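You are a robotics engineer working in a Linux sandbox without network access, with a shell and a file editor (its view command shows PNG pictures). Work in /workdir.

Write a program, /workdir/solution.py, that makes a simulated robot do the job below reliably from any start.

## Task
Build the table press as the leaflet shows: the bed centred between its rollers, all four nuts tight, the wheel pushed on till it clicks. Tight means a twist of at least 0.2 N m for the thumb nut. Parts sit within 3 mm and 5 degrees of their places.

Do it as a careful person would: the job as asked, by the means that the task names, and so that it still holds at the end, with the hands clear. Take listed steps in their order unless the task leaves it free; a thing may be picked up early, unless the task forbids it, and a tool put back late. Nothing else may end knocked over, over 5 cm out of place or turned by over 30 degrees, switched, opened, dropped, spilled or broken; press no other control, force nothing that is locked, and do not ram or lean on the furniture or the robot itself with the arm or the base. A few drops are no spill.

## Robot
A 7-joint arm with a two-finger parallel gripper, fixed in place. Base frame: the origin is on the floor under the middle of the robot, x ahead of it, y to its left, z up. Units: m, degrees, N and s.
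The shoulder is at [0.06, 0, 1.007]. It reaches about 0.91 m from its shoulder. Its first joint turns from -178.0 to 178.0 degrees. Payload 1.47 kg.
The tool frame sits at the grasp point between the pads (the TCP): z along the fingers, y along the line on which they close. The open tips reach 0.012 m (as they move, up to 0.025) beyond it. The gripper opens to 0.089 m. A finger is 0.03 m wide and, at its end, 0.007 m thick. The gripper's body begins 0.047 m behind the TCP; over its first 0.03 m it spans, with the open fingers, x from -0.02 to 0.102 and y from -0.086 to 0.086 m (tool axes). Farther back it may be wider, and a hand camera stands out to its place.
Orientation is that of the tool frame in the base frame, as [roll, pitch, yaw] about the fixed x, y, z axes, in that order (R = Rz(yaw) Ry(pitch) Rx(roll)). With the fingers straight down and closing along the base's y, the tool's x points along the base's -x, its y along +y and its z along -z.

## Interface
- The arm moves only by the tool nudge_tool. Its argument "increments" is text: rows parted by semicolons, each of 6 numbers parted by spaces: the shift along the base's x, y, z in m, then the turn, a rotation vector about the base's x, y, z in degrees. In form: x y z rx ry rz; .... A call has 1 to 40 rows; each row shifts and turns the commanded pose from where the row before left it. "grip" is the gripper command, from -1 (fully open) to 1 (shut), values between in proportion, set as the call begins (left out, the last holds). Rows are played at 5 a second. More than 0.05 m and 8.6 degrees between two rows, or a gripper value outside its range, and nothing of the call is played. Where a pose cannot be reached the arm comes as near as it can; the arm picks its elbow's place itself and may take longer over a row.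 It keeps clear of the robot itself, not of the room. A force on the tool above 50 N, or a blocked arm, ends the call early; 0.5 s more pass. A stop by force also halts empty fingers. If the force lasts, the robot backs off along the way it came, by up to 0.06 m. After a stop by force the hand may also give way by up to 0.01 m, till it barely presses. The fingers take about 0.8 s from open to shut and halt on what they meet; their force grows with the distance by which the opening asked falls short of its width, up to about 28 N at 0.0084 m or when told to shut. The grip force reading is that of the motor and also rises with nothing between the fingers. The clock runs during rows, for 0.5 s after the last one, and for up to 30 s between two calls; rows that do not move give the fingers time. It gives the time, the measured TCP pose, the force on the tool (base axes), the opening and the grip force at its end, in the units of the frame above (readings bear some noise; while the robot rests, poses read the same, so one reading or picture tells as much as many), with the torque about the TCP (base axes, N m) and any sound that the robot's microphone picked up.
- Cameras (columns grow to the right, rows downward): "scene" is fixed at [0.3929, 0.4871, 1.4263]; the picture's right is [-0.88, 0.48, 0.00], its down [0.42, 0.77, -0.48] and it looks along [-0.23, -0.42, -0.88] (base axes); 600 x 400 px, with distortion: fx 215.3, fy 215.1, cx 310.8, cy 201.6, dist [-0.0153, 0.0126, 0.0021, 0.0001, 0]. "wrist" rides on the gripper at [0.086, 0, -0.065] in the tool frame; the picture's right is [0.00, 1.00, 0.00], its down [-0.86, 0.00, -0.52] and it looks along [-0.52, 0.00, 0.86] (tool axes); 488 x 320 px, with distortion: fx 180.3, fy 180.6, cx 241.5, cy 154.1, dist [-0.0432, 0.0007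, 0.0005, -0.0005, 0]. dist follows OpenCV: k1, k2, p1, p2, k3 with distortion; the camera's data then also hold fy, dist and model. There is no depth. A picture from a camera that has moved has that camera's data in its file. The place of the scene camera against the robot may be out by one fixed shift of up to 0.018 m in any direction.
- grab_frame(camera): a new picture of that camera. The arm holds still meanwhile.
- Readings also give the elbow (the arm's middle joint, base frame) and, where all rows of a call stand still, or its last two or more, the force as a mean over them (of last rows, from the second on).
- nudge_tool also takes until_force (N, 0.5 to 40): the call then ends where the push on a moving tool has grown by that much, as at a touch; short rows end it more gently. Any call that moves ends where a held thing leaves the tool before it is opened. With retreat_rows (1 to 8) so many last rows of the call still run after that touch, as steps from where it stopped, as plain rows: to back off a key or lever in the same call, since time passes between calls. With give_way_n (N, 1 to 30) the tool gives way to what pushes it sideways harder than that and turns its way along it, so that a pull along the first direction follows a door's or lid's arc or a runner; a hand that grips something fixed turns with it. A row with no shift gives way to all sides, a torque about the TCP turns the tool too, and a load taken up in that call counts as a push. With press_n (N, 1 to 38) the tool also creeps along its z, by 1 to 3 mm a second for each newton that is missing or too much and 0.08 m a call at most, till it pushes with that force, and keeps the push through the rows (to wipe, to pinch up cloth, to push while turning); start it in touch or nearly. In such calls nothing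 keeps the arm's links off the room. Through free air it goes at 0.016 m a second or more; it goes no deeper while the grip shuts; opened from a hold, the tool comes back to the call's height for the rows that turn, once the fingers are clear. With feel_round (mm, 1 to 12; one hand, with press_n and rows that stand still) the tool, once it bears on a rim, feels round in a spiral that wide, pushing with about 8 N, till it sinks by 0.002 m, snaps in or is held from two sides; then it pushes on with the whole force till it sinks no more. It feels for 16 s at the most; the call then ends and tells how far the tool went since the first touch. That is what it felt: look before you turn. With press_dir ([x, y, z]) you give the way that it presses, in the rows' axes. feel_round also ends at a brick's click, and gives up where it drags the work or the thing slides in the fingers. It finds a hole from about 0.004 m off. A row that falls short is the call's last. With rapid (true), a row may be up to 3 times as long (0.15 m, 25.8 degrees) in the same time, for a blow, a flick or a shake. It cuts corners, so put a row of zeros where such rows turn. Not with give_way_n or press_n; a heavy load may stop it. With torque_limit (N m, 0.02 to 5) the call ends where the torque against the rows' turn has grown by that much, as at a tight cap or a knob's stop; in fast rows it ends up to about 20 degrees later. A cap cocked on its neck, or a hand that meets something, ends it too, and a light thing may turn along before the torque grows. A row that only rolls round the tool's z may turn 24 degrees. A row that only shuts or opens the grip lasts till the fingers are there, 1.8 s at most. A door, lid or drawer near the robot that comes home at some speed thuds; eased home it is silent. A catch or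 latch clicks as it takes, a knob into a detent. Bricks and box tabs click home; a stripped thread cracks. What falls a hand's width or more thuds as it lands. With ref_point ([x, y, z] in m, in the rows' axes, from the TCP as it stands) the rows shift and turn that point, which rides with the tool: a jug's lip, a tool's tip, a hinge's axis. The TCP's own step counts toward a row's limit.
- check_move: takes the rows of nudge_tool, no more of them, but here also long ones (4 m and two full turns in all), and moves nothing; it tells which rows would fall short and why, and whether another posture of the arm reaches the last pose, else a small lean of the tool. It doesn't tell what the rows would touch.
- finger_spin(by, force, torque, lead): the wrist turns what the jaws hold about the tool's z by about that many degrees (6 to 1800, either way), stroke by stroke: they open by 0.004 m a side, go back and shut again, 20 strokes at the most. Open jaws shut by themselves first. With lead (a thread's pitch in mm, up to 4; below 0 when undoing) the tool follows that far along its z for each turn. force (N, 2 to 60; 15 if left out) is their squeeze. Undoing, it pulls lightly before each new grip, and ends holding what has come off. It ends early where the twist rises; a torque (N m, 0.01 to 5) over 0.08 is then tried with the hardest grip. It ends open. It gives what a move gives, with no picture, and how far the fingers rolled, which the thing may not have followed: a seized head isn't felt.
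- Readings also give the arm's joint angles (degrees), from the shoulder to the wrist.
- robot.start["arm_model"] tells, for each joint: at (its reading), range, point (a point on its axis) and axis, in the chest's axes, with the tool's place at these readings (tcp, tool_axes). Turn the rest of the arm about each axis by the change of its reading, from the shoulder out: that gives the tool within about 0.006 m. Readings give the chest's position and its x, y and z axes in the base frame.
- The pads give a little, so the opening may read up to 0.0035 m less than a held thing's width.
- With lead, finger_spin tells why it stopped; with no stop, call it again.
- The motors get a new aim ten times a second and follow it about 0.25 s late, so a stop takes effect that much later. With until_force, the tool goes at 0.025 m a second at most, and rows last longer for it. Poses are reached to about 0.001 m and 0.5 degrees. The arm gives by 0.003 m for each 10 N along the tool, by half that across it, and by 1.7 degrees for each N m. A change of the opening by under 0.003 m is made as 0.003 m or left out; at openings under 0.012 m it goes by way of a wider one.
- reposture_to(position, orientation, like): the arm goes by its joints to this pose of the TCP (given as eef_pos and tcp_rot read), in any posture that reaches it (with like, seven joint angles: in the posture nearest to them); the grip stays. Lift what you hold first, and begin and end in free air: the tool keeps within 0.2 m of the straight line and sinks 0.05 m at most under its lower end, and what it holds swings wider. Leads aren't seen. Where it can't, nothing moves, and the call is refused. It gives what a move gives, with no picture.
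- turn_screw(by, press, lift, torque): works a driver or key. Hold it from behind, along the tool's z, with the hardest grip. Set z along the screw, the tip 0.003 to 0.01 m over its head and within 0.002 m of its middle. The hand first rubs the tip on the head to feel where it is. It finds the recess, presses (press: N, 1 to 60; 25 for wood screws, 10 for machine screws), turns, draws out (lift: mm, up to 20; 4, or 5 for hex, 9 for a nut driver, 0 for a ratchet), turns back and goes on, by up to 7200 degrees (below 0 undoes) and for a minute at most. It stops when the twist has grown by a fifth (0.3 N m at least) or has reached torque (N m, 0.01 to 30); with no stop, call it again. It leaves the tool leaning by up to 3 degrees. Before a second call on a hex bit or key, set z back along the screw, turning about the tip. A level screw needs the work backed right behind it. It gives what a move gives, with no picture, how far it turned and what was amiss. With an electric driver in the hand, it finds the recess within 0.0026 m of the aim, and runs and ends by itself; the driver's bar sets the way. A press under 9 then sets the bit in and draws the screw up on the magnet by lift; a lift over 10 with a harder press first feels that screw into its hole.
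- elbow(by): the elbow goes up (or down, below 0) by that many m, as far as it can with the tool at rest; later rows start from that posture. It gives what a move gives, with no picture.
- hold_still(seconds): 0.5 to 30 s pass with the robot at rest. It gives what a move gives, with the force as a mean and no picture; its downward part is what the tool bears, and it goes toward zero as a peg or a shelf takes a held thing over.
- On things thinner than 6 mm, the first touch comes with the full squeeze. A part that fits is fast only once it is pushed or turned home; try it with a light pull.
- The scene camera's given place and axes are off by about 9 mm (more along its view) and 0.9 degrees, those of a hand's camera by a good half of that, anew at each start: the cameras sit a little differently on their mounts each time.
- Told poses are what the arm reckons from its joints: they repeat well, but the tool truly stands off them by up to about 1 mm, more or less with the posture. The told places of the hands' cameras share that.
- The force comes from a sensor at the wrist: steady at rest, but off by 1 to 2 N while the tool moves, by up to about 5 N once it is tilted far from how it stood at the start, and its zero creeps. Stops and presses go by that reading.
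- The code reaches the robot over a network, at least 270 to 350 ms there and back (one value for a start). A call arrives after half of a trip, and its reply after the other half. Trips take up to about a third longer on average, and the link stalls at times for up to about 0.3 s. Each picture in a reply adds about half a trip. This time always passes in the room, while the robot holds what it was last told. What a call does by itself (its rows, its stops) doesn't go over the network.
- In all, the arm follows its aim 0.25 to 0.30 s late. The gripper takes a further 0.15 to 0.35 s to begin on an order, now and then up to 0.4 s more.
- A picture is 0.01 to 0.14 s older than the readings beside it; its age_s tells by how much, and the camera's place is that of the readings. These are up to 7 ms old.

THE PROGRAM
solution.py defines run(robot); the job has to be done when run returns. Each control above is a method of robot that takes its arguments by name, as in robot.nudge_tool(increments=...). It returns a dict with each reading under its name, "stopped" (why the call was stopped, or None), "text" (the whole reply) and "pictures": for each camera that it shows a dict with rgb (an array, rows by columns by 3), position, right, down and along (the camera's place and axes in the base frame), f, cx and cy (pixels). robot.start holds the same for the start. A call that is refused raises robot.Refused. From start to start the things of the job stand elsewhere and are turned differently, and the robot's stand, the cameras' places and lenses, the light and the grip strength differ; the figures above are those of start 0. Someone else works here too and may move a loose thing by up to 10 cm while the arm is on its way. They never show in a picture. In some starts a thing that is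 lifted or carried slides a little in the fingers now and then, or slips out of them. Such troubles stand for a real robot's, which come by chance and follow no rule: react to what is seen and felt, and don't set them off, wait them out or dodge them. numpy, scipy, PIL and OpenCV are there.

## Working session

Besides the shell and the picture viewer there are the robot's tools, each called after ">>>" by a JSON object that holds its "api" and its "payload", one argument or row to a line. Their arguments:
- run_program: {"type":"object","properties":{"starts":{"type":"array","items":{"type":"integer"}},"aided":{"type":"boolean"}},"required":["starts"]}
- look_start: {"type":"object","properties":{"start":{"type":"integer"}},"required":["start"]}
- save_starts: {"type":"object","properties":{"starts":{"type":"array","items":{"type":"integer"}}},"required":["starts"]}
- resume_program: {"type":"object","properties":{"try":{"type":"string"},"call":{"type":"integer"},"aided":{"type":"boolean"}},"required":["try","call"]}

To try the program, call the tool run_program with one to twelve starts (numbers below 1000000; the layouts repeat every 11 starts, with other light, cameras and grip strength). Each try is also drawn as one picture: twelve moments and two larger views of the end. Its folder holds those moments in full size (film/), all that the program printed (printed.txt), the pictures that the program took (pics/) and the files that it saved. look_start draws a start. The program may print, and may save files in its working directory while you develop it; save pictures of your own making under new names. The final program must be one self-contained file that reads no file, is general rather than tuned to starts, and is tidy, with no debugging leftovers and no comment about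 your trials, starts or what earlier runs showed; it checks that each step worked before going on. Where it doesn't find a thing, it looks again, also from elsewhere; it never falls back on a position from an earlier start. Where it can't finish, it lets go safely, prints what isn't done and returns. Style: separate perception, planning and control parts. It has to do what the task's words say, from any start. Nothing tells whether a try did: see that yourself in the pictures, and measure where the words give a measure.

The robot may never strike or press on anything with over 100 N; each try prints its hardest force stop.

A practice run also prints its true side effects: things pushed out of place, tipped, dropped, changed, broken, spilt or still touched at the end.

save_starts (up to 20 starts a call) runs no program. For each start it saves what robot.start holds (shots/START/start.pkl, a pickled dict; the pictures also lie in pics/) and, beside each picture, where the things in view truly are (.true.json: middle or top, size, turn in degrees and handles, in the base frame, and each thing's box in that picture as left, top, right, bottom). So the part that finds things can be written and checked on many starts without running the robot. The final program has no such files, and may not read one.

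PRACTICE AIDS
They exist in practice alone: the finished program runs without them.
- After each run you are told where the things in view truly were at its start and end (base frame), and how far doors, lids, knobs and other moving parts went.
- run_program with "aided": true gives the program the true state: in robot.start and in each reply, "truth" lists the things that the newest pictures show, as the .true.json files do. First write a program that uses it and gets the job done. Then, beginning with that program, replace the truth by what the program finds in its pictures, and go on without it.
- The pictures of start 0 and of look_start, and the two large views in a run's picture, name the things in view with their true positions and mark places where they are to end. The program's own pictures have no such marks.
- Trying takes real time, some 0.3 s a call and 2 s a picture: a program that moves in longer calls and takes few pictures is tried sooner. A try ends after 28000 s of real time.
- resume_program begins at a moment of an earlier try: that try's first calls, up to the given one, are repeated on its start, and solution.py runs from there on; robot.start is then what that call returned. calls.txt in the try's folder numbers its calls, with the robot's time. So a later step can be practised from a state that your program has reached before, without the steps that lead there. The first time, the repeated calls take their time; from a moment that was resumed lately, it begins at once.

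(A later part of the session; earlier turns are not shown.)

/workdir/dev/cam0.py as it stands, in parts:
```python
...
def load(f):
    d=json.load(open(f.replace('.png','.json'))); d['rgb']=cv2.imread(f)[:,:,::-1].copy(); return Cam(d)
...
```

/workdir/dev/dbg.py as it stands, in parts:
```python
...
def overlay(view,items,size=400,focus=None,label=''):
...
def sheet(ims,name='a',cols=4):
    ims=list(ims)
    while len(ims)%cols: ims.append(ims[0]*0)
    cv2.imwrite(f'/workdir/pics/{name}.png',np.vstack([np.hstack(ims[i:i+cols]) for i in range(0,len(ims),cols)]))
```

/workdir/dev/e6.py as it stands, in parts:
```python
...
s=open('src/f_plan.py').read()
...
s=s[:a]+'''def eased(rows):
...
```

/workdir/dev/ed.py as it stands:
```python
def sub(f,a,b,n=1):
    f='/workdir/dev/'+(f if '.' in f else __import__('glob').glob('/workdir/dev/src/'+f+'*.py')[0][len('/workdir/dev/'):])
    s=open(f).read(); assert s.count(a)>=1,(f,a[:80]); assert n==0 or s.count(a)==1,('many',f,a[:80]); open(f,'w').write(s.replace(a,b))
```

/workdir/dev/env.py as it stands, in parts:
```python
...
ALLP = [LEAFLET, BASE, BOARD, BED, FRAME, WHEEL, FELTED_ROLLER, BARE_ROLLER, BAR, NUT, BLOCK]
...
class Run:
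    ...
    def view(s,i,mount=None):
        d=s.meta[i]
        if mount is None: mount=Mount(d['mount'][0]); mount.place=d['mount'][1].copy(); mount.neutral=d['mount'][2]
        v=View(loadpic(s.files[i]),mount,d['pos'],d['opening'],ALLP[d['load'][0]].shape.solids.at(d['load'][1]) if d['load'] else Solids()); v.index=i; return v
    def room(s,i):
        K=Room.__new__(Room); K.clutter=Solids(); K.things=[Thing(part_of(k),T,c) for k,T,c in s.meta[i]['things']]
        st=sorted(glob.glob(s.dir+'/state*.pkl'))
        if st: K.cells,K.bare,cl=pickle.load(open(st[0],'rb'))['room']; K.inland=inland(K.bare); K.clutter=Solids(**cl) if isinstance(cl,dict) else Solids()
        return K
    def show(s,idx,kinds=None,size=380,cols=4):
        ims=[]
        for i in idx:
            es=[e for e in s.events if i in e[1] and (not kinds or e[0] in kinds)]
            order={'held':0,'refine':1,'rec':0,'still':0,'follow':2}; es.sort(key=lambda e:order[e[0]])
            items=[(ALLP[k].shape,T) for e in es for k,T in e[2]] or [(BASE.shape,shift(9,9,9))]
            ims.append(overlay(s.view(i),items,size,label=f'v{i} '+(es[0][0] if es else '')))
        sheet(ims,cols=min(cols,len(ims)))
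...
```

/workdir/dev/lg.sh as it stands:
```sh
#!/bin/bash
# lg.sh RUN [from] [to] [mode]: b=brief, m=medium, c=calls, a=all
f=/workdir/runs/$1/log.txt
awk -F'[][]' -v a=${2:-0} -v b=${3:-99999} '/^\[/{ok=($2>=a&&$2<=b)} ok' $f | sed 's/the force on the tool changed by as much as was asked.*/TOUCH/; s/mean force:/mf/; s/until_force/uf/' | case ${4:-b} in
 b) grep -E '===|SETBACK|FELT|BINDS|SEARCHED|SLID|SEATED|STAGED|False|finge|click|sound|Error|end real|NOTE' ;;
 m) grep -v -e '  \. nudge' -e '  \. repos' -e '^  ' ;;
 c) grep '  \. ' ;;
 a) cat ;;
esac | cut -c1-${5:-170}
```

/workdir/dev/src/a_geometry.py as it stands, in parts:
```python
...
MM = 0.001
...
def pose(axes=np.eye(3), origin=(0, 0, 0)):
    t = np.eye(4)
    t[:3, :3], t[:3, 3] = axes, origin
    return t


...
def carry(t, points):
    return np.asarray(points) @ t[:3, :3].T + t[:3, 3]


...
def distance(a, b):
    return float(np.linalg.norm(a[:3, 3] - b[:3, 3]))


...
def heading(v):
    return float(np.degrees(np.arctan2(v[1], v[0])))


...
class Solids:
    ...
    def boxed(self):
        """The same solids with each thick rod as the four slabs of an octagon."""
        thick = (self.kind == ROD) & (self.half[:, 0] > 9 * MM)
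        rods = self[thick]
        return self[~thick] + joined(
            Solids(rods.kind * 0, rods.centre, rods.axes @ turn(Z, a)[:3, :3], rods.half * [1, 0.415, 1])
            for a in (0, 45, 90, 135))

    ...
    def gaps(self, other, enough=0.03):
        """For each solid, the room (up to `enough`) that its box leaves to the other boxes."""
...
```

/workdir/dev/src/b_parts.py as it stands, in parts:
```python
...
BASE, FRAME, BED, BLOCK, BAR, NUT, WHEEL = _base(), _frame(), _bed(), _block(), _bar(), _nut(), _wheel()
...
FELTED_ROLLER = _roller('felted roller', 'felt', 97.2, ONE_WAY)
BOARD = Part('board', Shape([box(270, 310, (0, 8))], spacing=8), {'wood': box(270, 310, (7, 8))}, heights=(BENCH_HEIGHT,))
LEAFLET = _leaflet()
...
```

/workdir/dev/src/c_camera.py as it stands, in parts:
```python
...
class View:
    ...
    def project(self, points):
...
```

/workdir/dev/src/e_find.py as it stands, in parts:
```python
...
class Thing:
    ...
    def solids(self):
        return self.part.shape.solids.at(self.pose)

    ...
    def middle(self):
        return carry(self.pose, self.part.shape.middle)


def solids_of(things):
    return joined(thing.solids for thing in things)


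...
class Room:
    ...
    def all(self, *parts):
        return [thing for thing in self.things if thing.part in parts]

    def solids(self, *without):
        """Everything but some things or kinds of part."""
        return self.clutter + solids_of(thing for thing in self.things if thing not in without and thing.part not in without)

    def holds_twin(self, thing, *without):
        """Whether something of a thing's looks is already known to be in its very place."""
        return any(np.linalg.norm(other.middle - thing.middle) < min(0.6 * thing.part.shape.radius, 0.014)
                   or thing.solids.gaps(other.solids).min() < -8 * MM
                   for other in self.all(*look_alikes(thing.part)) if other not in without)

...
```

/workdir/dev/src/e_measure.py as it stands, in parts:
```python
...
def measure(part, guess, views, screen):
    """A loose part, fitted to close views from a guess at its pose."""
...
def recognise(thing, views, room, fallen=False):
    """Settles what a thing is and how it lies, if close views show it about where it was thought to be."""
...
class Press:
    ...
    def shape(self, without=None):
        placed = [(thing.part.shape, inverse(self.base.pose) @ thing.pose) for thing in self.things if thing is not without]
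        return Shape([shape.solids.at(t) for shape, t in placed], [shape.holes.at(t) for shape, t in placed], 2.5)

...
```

```bash
cd /workdir/dev; sed -n 86,229p src/e_find.py
```

```text
def colour_response(part, views, grid, room, up):
    """For each place of a grid, how well a patch of the part's colour there has the part's outline."""
    swatches = [part.swatches[part.colour].at(lying) for lying in lying_poses(part, [up])]
    level = swatches[0].centre[:, 2].max()
    cells = at_height(grid, np.mean(part.heights) + level - BENCH_HEIGHT)
    agreed = colour_map(views, part.colour, cells, solids_of(room.all(LEAFLET))).astype(np.float32)
    some = np.flatnonzero(agreed > 0.05)
    taken = room.solids(BOARD).grown(2 * MM) + solids_of(room.all(LEAFLET)).grown(12 * MM)
    agreed[some[taken.contain(cells[some])]] = 0
    scale = max(1, part.shape.radius / 0.08) * MM
    near = grid_round((0, 0), CELL * round((part.shape.radius + 12 * scale) / CELL))
    flat = at_height(near, level - BENCH_HEIGHT)
    responses = []
    for swatch in swatches:
        inner, gap, rim = (swatch.grown(by * scale).contain(flat) for by in (1, 5, 12))
        kernel = inner / inner.sum() - (rim & ~gap) / (rim & ~gap).sum()
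        responses.append(cv2.filter2D(agreed.reshape(grid.shape[:2]), -1, kernel.reshape(near.shape[:2])))
    return np.max(responses, axis=0)


def colour_spots(part, views, spot, radius, room, ups):
    """Likely places of a part on the bench within a radius of a spot, best first, with their likelihoods."""
    grid = grid_round(spot, radius + part.shape.radius)
    best = np.max([colour_response(part, views, grid, room, up) for up in ups], axis=0)
    best[np.linalg.norm(grid - spot[:2], axis=-1) > radius] = 0
    while best.max() > 0.1:
        place = grid.reshape(-1, 2)[best.argmax()]
        if part is LEAFLET or (room.inside_edge(place)[0] > -0.015 and np.linalg.norm(place) < FARTHEST):
            yield place, float(best.max())
        best[np.linalg.norm(grid - place, axis=-1) < max(0.02, 0.4 * part.shape.radius)] = 0


def lattice(solids, share):
    """Three by three by three points in each solid, out to a share of its size."""
    steps = np.array(list(itertools.product((-share, 0, share), repeat=3)))
    return (solids.centre[:, None] + (steps * solids.half[:, None]) @ np.swapaxes(solids.axes, 1, 2)).reshape(-1, 3)


def colour_share(part, where, views, screen):
    """How well (0 to 1) the views show the part's colours where it would have them."""
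    shares = []
    for colour, swatch in part.swatches.items():
        points, values = lattice(swatch.at(where), 0.55), []
        for view in views:
            pixels = view.project(points)
            seen = view.past_hand(pixels) & ~screen.hide(points, view.eye)
            values.extend(view.likeness(colour, pixels[seen]))
        shares.append(np.sum(values) / (len(values) + 2))
    return float(np.mean(shares))


def views_of(point, views, screen, most=4):
    """The nearest views that show a point."""
    point = np.reshape(point, (1, 3))
    good = [view for view in views if view.past_hand(view.project(point))[0] and not screen.hide(point, view.eye)[0]]
    return sorted(good, key=lambda view: np.linalg.norm(view.eye - point))[:most]


def best_match(part, views, spot, window, screen, ups=None, keep=3):
    """The part at the pose near a spot that best explains the views' edges and colours."""
    found = [Thing(part, shift(spot[0], spot[1], BENCH_HEIGHT))]
    for guess in search(part, views, spot, window, screen, ups, keep):
        body, = fit([Body(part.shape, guess)], views, screen, (5, 3.5, 2.5))
        found.append(Thing(part, body.pose, body.support * np.sqrt(colour_share(part, body.pose, views, screen))))
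    return max(found, key=lambda thing: thing.score)


def find(parts, count, views, spot, radius, room, any_way_up=False):
    """Up to `count` new things, each one of some like-coloured kinds of part, within a radius of a spot."""
    ups = {part: part.ups if any_way_up else part.ups[:part.usual_ups] for part in parts}
    first, screen, found = parts[0], room.solids(BOARD), []
    for place, likelihood in itertools.islice(colour_spots(first, views, spot, radius, room, ups[first]), count + 4):
        if len(found) >= count and likelihood < 0.5 * found[count - 1].score:
            break
        near = views_of(np.r_[place, first.heights[-1] + 0.01], views, solids_of(room.all(LEAFLET)))
        window = max(0.01, 0.25 * first.shape.radius)
        for part in parts if len(near) > 1 else ():
            thing = best_match(part, near, place, window, screen, ups[part])
            if thing.score > 0.2 and (part is BOARD or thing.solids.gaps(screen).min() > -7 * MM):
                thing.score = (thing.score + likelihood) / 2
                found.append(thing)
        found.sort(key=lambda thing: -thing.score)
        found = [thing for k, thing in enumerate(found) if not any(
            np.linalg.norm(thing.middle - other.middle) < 0.8 * thing.part.shape.radius for other in found[:k])]
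    return found[:count]


class ColourCloud:
    """How far the views agree on a colour, all through the free space over a stretch of the bench."""

    def __init__(self, colour, views, spot, radius, screen):
        across, up = np.arange(-radius, radius, CELL), np.arange(-CELL, 0.18, CELL)
        grid = np.stack(np.meshgrid(spot[0] + across, spot[1] + across, BENCH_HEIGHT + CELL / 2 + up, indexing='ij'), -1)
        self.cells, self.values = grid.reshape(-1, 3), np.zeros(grid[..., 0].size)
        some = np.flatnonzero((colour_map(views, colour, self.cells, Solids()) > 0.2) & (self.cells[:, 2] > BENCH_HEIGHT))
        self.values[some] = colour_map(views, colour, self.cells[some], screen.grown(1.5 * MM), 1) ** 2
        self.field = ndimage.gaussian_filter(self.values.reshape(grid.shape[:3]), 0.6)

    def at(self, points):
        return ndimage.map_coordinates(self.field, np.moveaxis((points - self.cells[0]) / CELL, -1, 0), order=1)


def fill_colours(part, views, spot, radius, screen, count=2500):
    """Poses, any way up and at any height, in which a part fills out its colours round a spot; the best first."""
    random, patches = np.random.default_rng(0), []
    for colour, swatch in part.swatches.items():
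        shell = lattice(swatch.grown(8 * MM), 1)
        shell = random.permutation(shell[~swatch.grown(6 * MM).contain(shell)])[:26]
        inner = random.permutation(lattice(swatch, 0.7))[:40]
        patches.append((ColourCloud(colour, views, spot, radius + part.shape.radius, screen), inner, shell))

    def merits(turns, places):
        def mean(cloud, points):
            return cloud.at(places[:, None] + (points - part.shape.middle) @ turns.inv().as_matrix()).mean(1)
        return sum(mean(cloud, inner) - 0.7 * mean(cloud, shell) for cloud, inner, shell in patches)

    cloud = patches[0][0]
    odds = cloud.values ** 2 * (np.linalg.norm(cloud.cells[:, :2] - spot[:2], axis=1) < radius)
    if odds.max() < 0.02:
        return []
    turns, places = Rotation.from_quat(random.normal(size=(count, 4))), random.choice(cloud.cells, count, p=odds / odds.sum())
    best = merits(turns, places)
    for scale in np.geomspace(0.4, 0.04, 70):
        new_turns = Rotation.from_rotvec(scale * random.normal(size=(count, 3))) * turns
        new_places = places + 0.6 * scale * part.shape.radius * random.normal(size=(count, 3))
        new = merits(new_turns, new_places)
        better = np.flatnonzero(new > best - 0.015)
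        if len(better):
            turns[better], places[better], best[better] = new_turns[better], new_places[better], new[better]
    return [pose(turns[k].as_matrix(), places[k]) @ shift(-part.shape.middle) for k in np.argsort(-best) if best[k] > 0.3 * best.max()]


def search_tumbled(part, views, spot, radius, screen, keep):
    """The likeliest poses of a part that may lie anyhow, and on anything, within a radius of a spot."""
    offsets = 1.2 * fineness(part) * np.array(list(itertools.product(range(-2, 3), repeat=3)))
    poses = distinct(part, fill_colours(part, views, spot, radius, screen), 500, max(12, np.degrees(7 * MM / part.shape.radius)))
    return best_outlined(part, poses, offsets, views, screen, keep)


def search_level(part, views, middle, screen):
    """The likeliest poses of a part that lies level, at whatever height, with its middle near a point."""
    offsets = 1.2 * fineness(part) * np.array(list(itertools.product(range(-4, 5), repeat=3)))
    poses = [shift(middle - carry(lying, part.shape.middle)) @ lying for lying in lying_poses(part)]
    return best_outlined(part, poses, offsets, views, screen, len(part.ups) + 2)
```

```bash
cd /workdir/dev; f(){ ./lg.sh 030_start1 $1 $2 a 200 | sed 's/M \[[^]]*\]//; s/j3 -\?[0-9]* j7 -\?[0-9]*//; s/mf \[[^]]*\]//; s/  */ /g'; }; f 631 642; echo; f 903 915; echo; f 1013 1024
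```

```text
[631] . nudge 3 {'uf': 6} t2143 [298.1 182. 807.8] F [0.3 0.7 0.3] w30.0 
[632] . nudge 17 {'uf': 5} t2147 [298.2 181.9 777.6] F [-0.1 0.8 0.2] w30.0 
[633] . nudge 1 {'grip': 1.0} t2149 [298.3 181.9 777.7] F [-0.3 0.8 0.3] w22.1 
[634] . nudge 4 {} t2151 [298.3 181.9 777.7] F [-0.3 0.6 0.3] w22.1 
[635] . nudge 9 {'uf': 20} t2153 [297.8 181.3 808.2] F [ 0. 0.6 -0.1] w22.1 
[636] held v166 sup 0.55 n 13 d [-0.31 -0.01 -0.4 ] [ 0.04 -0.04 -0.03]
[636] carry 75
[637] . nudge 40 {'uf': 12} t2164 [401.2 114.8 851.9] F [-0.3 0.6 0.2] w0.0 stopped in row 23: the held thing left the tool; the commanded pose is now the measure
[638] . nudge 4 {} t2165 [401.2 114.9 851.9] F [0. 0.7 0. ] w0.0 
[638] SETBACK the bearing block slipped out of the fingers
[639] . nudge 1 {'grip': 0.798} t2167 [401.2 114.9 851.9] F [-0.2 0.7 0. ] w10.1 
[640] . nudge 12 {'uf': 12} t2170 [401.5 115.1 901.6] F [0.1 0.7 0.4] w10.1 
[641] . nudge 29 {} t2177 [333.4 68.7 911.8] F [-1. 0.7 1. ] w10.1 
[642] . nudge 1 {'grip': -1.0} t2179 [333.4 68.8 911.8] F [-0.8 0.7 0.9] w88.8 

[903] still_there v225 [-0.17 -0. 0.24 -0.3 -0.02 0.02]
[904] . nudge 3 {'uf': 6} t3063 [560.5 360.1 797.7] F [0. 0.6 0.1] w33.6 
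[905] . nudge 16 {'uf': 5} t3067 [560.9 359.9 767.9] F [0. 0.8 0.2] w33.6 
[906] . nudge 1 {'grip': 1.0} t3069 [560.9 360. 768. ] F [0. 1. 0.1] w25.9 
[907] . nudge 4 {} t3070 [560.9 359.9 768. ] F [0. 1. 0.] w25.9 
[908] . nudge 9 {'uf': 20} t3073 [560.2 359.9 797.7] F [-0.2 0.6 -0.5] w25.9 
[908] carry 86
[909] . nudge 40 {'uf': 12} t3087 [510.9 134.1 797.8] F [-0.1 1. -0.3] w25.9 
[910] . nudge 40 {'uf': 12} t3100 [ 686. -100.6 788.7] F [ 0.2 0.9 -0.4] w25.9 
[911] . nudge 6 {'uf': 12} t3103 [ 696.4 -126.3 802.8] F [ 0.1 0.6 -0.4] w25.9 
[912] . nudge 3 {'uf': 5} t3105 [ 695.8 -126.5 785.1] F [-0.4 0.5 -0.4] w25.9 
[913] . nudge 34 {'uf': 3} t3110 [ 695.8 -126.7 768.4] F [-0.2 0.7 0.9] w25.9 stopped in row 21: TOUCH
[914] . nudge 1 {'grip': 0.215} t3111 [ 695.8 -126.8 768.4] F [-0.1 0.6 0.1] w35.3 
[915] . nudge 11 {'uf': 12} t3114 [ 695.7 -127.1 818.6] F [-0.4 0.9 -0.2] w35.3 

[1013] still_there v255 [ 0.05 -0.06 -0.24 -0.02 0.01 0.02]
[1014] . nudge 3 {'uf': 6} t3460 [241. 297.7 797.9] F [-0.3 0.7 0. ] w33.6 
[1015] . nudge 17 {'uf': 5} t3464 [241.1 295.7 767.4] F [-0.1 0.7 0.4] w33.6 
[1016] . nudge 1 {'grip': 1.0} t3466 [241.1 295.8 767.5] F [0. 0.6 0.3] w25.9 
[1017] . nudge 4 {} t3468 [241.1 295.7 767.5] F [-0.1 0.4 0.7] w25.9 
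[1018] . nudge 9 {'uf': 20} t3471 [241.6 295.9 797.9] F [-0.4 0.8 -0.7] w25.9 
[1018] carry 146
[1019] . nudge 40 {'uf': 12} t3484 [367.5 446.5 824.8] F [ 0.2 0.6 -0.1] w25.9 
[1020] . nudge 40 {'uf': 12} t3499 [543.3 251.6 846.7] F [-0.5 0.7 -0.3] w25.9 
[1021] . nudge 40 {'uf': 12} t3512 [555.2 15.5 798. ] F [0. 0.8 0.1] w25.9 
[1022] . nudge 26 {'uf': 12} t3515 [593.5 -22.1 797.2] F [-0.3 0.2 0.1] w0.0 stopped in row 7: the held thing left the tool; the commanded pose is now the measur
[1023] . nudge 4 {} t3517 [593.5 -22. 797.2] F [-0.2 0.4 0.4] w0.0 
[1023] SETBACK the bridge bar slipped out of the fingers
[1024] . nudge 1 {'grip': 0.798} t3518 [593.5 -22. 797.2] F [-0.2 0.4 0.4] w10.1 
```

```bash
cd /workdir/dev; cat > t52.py <<'E'
from env import *
R=Run('030_start3'); e=[e for e in R.events if e[0]=='rec' and 25 in e[1]][0]; K=R.room(25); V=[R.view(i) for i in e[1]]
T=e[2][0][1]; t=min(K.all(FRAME),key=lambda t:distance(t.pose,T))
print([(o.part.name,(o.middle*1e3).round(),round(t.solids.gaps(o.solids).min()*1e3)) for o in K.things if o is not t and t.solids.gaps(o.solids).min()<0.025], len(K.clutter))
scr=K.solids(t,BOARD); s=measure(FRAME,T,V,scr); print(s.score,s.middle*1e3,s.pose[2,:3],K.holds_twin(s,t),s.solids.gaps(solids_of(K.all(LEAFLET))).min())
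sheet([overlay(v,[(FRAME.shape,s.pose),(LEAFLET.shape,K.all(LEAFLET)[0].pose)],380,v.project(t.middle[None]+0.1*np.array([[1,1,0],[-1,-1,0],[1,-1,0],[-1,1,0]]))) for v in V])
E
python3 t52.py
```

```text
[('leaflet', array([599., 557., 874.]), -21), ('board', array([259., 491., 744.]), -1)] 7
0.5155793394034068 [379.0148 653.1994 748.447 ] [-0.9942  0.0001  0.1079] False -0.02228649850800426
```

View /workdir/pics/a.png

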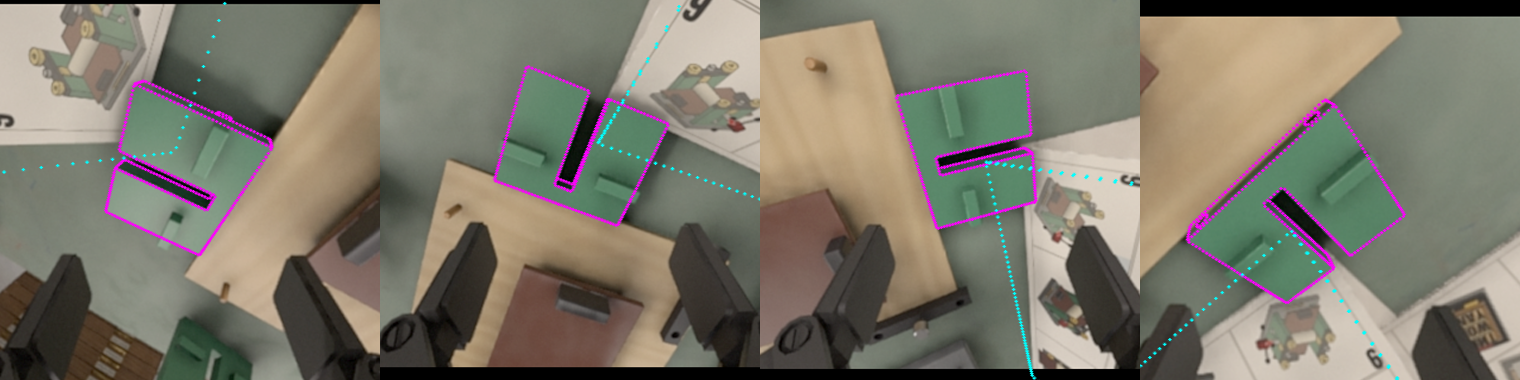

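```bash
cd /workdir/dev; python3 - <<'E'
from ed import sub
sub('e_m', '''            seen.score *= not room.holds_twin(seen, thing) and seen.solids.gaps(leaflet).min() > -8 * MM
            sunk = seen.solids.boxed().gaps(solid).min() < -4 * MM
            found.append((seen.score * odds * (0.7 if sunk else 1), seen))
''', '''            sunk = seen.solids.boxed().gaps(solid).min() < -4 * MM
            seen.score *= 0 if room.holds_twin(seen, thing) else 0.7 if sunk else 1
            found.append((seen.score * odds, seen))
''')
sub('e_m', '''    found, leaflet = [], solids_of(room.all(LEAFLET))      # its drawings may pass for parts
''', '''    found = []
''')
E
cat > t53.py <<'E'
from env import *
tr={}
for s in range(11):
    for t in json.load(open(f'/workdir/runs/009_start{s}/truth.json')):
        if t['name']=='press leaflet': tr[s]=t
for d in sorted(glob.glob('/workdir/runs/02[56]_*')+glob.glob('/workdir/runs/030_*')):
    s=int(d.split('start')[1])%11; st=pickle.load(open(d+'/state0.pkl','rb')); T=[T for k,T,c in st['things'] if k==0][0]
    m=carry(T,LEAFLET.shape.middle)
    print(d[-11:],s,(m*1e3).round(),'%.1f'%heading(T[:3,0]), s in tr and (((m-tr[s]['centre'])@T[:3,:3]*1e3).round(),tr[s]['yaw'],tr[s].get('size')))
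E
python3 t53.py
```

```text
025_start11 0 [552. 617. 874.] -44.9 (array([  2., -23.,   1.]), -45.0, [0.42, 0.193, 0.265])
025_start12 1 [517. 573. 875.] -43.3 (array([  1., -20.,   2.]), -43.0, [0.42, 0.193, 0.265])
025_start13 2 [598. 617. 874.] -42.9 (array([ -2., -21.,   1.]), -43.0, [0.42, 0.193, 0.265])
025_start14 3 [596. 559. 874.] -43.9 (array([ -2., -21.,   1.]), -44.0, [0.42, 0.193, 0.265])
025_start15 4 [625. 542. 873.] -44.8 (array([  1., -21.,   0.]), -45.0, [0.42, 0.193, 0.265])
025_start16 5 [540. 606. 874.] -45.5 (array([  0., -21.,   1.]), -45.0, [0.42, 0.193, 0.265])
025_start17 6 [524. 567. 874.] -43.7 (array([  1., -21.,   1.]), -44.0, [0.42, 0.193, 0.265])
025_start18 7 [513. 556. 874.] -43.9 (array([  2., -20.,   1.]), -44.0, [0.42, 0.193, 0.265])
026_start19 8 [606. 615. 872.] -42.5 (array([ -2., -19.,  -1.]), -43.0, [0.42, 0.193, 0.265])
026_start20 9 [600. 605. 873.] -44.5 (array([  1., -20.,   0.]), -44.0, [0.42, 0.193, 0.265])
026_start21 10 [556. 528. 874.] -47.2 (array([  1., -21.,   1.]), -47.0, [0.42, 0.193, 0.265])
026_start26 4 [626. 542. 873.] -44.9 (array([  2., -21.,   0.]), -45.0, [0.42, 0.193, 0.265])
026_start33 0 [548. 619. 873.] -44.7 (array([ -2., -24.,   0.]), -45.0, [0.42, 0.193, 0.265])
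026_start34 1 [516. 572. 874.] -43.2 (array([  1., -21.,   1.]), -43.0, [0.42, 0.193, 0.265])
026_start35 2 [603. 614. 873.] -43.2 (array([  3., -19.,   0.]), -43.0, [0.42, 0.193, 0.265])
026_start36 3 [599. 558. 874.] -44.1 (array([  1., -20.,   1.]), -44.0, [0.42, 0.193, 0.265])
/030_start0 0 [551. 621. 874.] -44.7 (array([ -1., -21.,   1.]), -45.0, [0.42, 0.193, 0.265])
/030_start1 1 [516. 571. 874.] -43.3 (array([  2., -21.,   1.]), -43.0, [0.42, 0.193, 0.265])
030_start10 10 [555. 528. 875.] -47.2 (array([ -0., -22.,   1.]), -47.0, [0.42, 0.193, 0.265])
/030_start3 3 [599. 557. 874.] -44.1 (array([  2., -20.,   1.]), -44.0, [0.42, 0.193, 0.265])
/030_start4 4 [627. 544. 873.] -44.9 (array([  1., -19.,   0.]), -45.0, [0.42, 0.193, 0.265])
/030_start5 5 [540. 606. 874.] -45.5 (array([  0., -21.,   1.]), -45.0, [0.42, 0.193, 0.265])
/030_start7 7 [512. 556. 874.] -43.8 (array([  1., -21.,   1.]), -44.0, [0.42, 0.193, 0.265])
/030_start8 8 [604. 611. 873.] -42.6 (array([ -2., -23.,   0.]), -43.0, [0.42, 0.193, 0.265])
```

```bash
cd /workdir/dev; cat > t52.py <<'E'
from env import *
R=Run('030_start3'); e=[e for e in R.events if e[0]=='rec' and 25 in e[1]][0]; K=R.room(25); V=[R.view(i) for i in e[1]]
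T=e[2][0][1]; t=min(K.all(FRAME),key=lambda t:distance(t.pose,T))
print(recognise(t,V,K,True),t.score,t.middle*1e3,t.pose[2,:3])
R=Run('024_start8'); e=[e for e in R.events if e[0]=='rec' and 127 in e[1]][0]; K=R.room(127); V=[R.view(i) for i in e[1]]
t=K.all(FELTED_ROLLER)[0]; print(recognise(t,V,K,True),t.score,t.middle*1e3,t.pose[2,:3])
R=Run('030_start0'); es=[e for e in R.events if e[0] in('rec','still') and ALLP[e[2][0][0]] is BAR][-2:]
R.show([*es[0][1][:3],*es[1][1][:1]],size=380)
E
python3 t52.py; ./lg.sh 030_start0 0 99999 a 220 | awk '/=== seat 8/{f=1} /=== seat 9/{f=0} f' | grep -E -B1 "met something" | sed 's/M \[[^]]*\]//' | cut -c1-150;  ./lg.sh 030_start0 0 99999 m 220 | awk '/=== seat 8/{f=1} /=== seat 9/{f=0} f' | grep -E "plan|SEARCHED|shove|recog" | cut -c1-200
```

```text
True 1.3609055375823846 [379.0148 653.1994 748.447 ] [-0.9942  0.0001  0.1079]
False 0.20222828631843523 [525.3718 461.2205 940.0465] [-0.2196 -0.7903 -0.572 ]
[891]   . nudge 16 {'uf': 5} t3185 [449.8 461.3 833.1] F [ 0.2 -0.1  0. ]  w33.6 j3 9 j7 35 stopped in row 15: TOUCH
[891] SETBACK the fingers met something beside the bridge bar
--
[931]   . nudge 16 {'uf': 5} t3341 [450.6 462.1 833.4] F [-0.2  0.3  0.2]  w34.0 j3 19 j7 39 stopped in row 16: TOUCH
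[931] SETBACK the fingers met something beside the bridge bar
--
[970]   . nudge 16 {'uf': 5} t3501 [450.9 462.2 833.1] F [-0.3 -0.4  0.3]  w33.6 j3 -12 j7 21 stopped in row 16: TOUCH
[970] SETBACK the fingers met something beside the bridge bar
[836] recognise bridge bar True v220,221,222 score 0.67 at [ 52.23 531.41 760.42] up [-0. -0.  1.] moved [10.78  2.91 -0.48] TRUE d[1 1 1] tilt 0
[836] plan bridge bar final cost 1.0 w16 tip [0. 0. 2.] lean 0/0 0.4s
[873] recognise bridge bar True v230,231,232,233 score 0.59 at [466.39 470.83 808.03] up [-1.    0.   -0.01] moved [0.03 0.09 0.13] TRUE d[ 1 -1  0] tilt 90
[873] SEARCHED bridge bar -> bridge bar [466.39 470.83 808.03] up [-1.    0.   -0.01] score 0.59 TRUE d[ 1 -1  0] tilt 90
[886] recognise bridge bar True v236,237,238 score 0.53 at [466.43 470.97 808.16] up [-1.  0. -0.] moved [0.04 0.15 0.12] TRUE d[ 1 -1  0] tilt 90
[886] plan bridge bar STAGED cost 13.5 w26 tip [-3. 12. 13.] lean 15/15 7.2s
[909] recognise bridge bar True v242,243,244,245 score 0.58 at [466.76 471.34 808.2 ] up [ 1.    0.   -0.01] moved [ 0.56  0.72 -0.08] TRUE d[0 0 0] tilt 90
[909] plan bridge bar STAGED None 114.2s
[926] recognise bridge bar True v248,249,250,251 score 0.58 at [466.79 471.53 808.07] up [ 1.  0. -0.] moved [ 0.03  0.19 -0.13] TRUE d[ 0 -1  0] tilt 90
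[926] plan bridge bar STAGED cost 14.1 w26 tip [-3. 12. 13.] lean 15/15 9.6s
[950] recognise bridge bar True v255,256,257,258 score 0.58 at [466.76 471.69 808.15] up [ 1.    0.   -0.01] moved [0.11 0.26 0.01] TRUE d[ 0 -1  0] tilt 90
[950] plan bridge bar STAGED None 75.9s
[965] recognise bridge bar True v261,262,263,264 score 0.58 at [466.58 471.65 808.04] up [ 1.    0.   -0.01] moved [-0.18 -0.04 -0.11] TRUE d[ 0 -1  0] tilt 90
[965] plan bridge bar STAGED cost 13.6 w26 tip [  3. -12.  13.] lean 15/15 5.0s
```

View /workdir/pics/a.png

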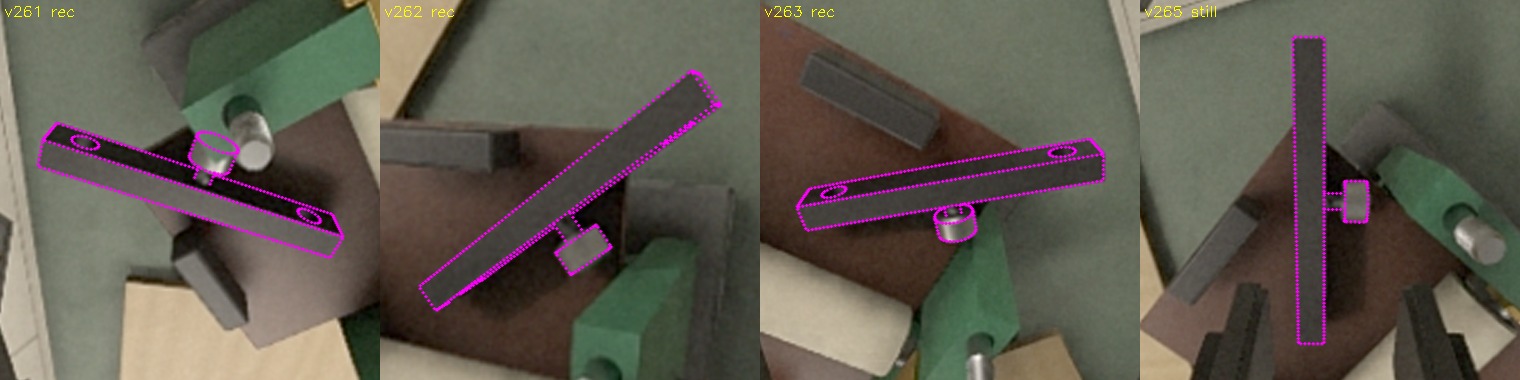

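```bash
cd /workdir/dev; cat cfg.json; cat build.sh; wc -l src/*
```

```text
{"drops": 3, "odds": {"0": 0.3, "1": 0.3, "2": 0.4, "3": 0.3, "4": 0.4, "9": 0.6, "10": 0.6, "11": 0.6, "12": 0.6}}
#!/bin/bash
# build.sh [extra files]: concatenates the sources (and dev extras) into solution.py
cd /workdir/dev; cat src/*.py "$@" > /workdir/solution.py; python3 -m py_compile /workdir/solution.py && wc -l /workdir/solution.py
python3 - <<'P'
s = open('/workdir/solution.py').read()
s = s.replace("json.load(open('/workdir/dev/cfg.json'))", 'json.loads(%r)' % open('/workdir/dev/cfg.json').read().strip())
open('/workdir/solution.py', 'w').write(s)
P
   308 src/a_geometry.py
   198 src/b_parts.py
   146 src/c_camera.py
   198 src/d_fit.py
   229 src/e_find.py
   242 src/e_measure.py
   575 src/f_plan.py
   208 src/g_control.py
   477 src/h_job.py
  2581 total
```

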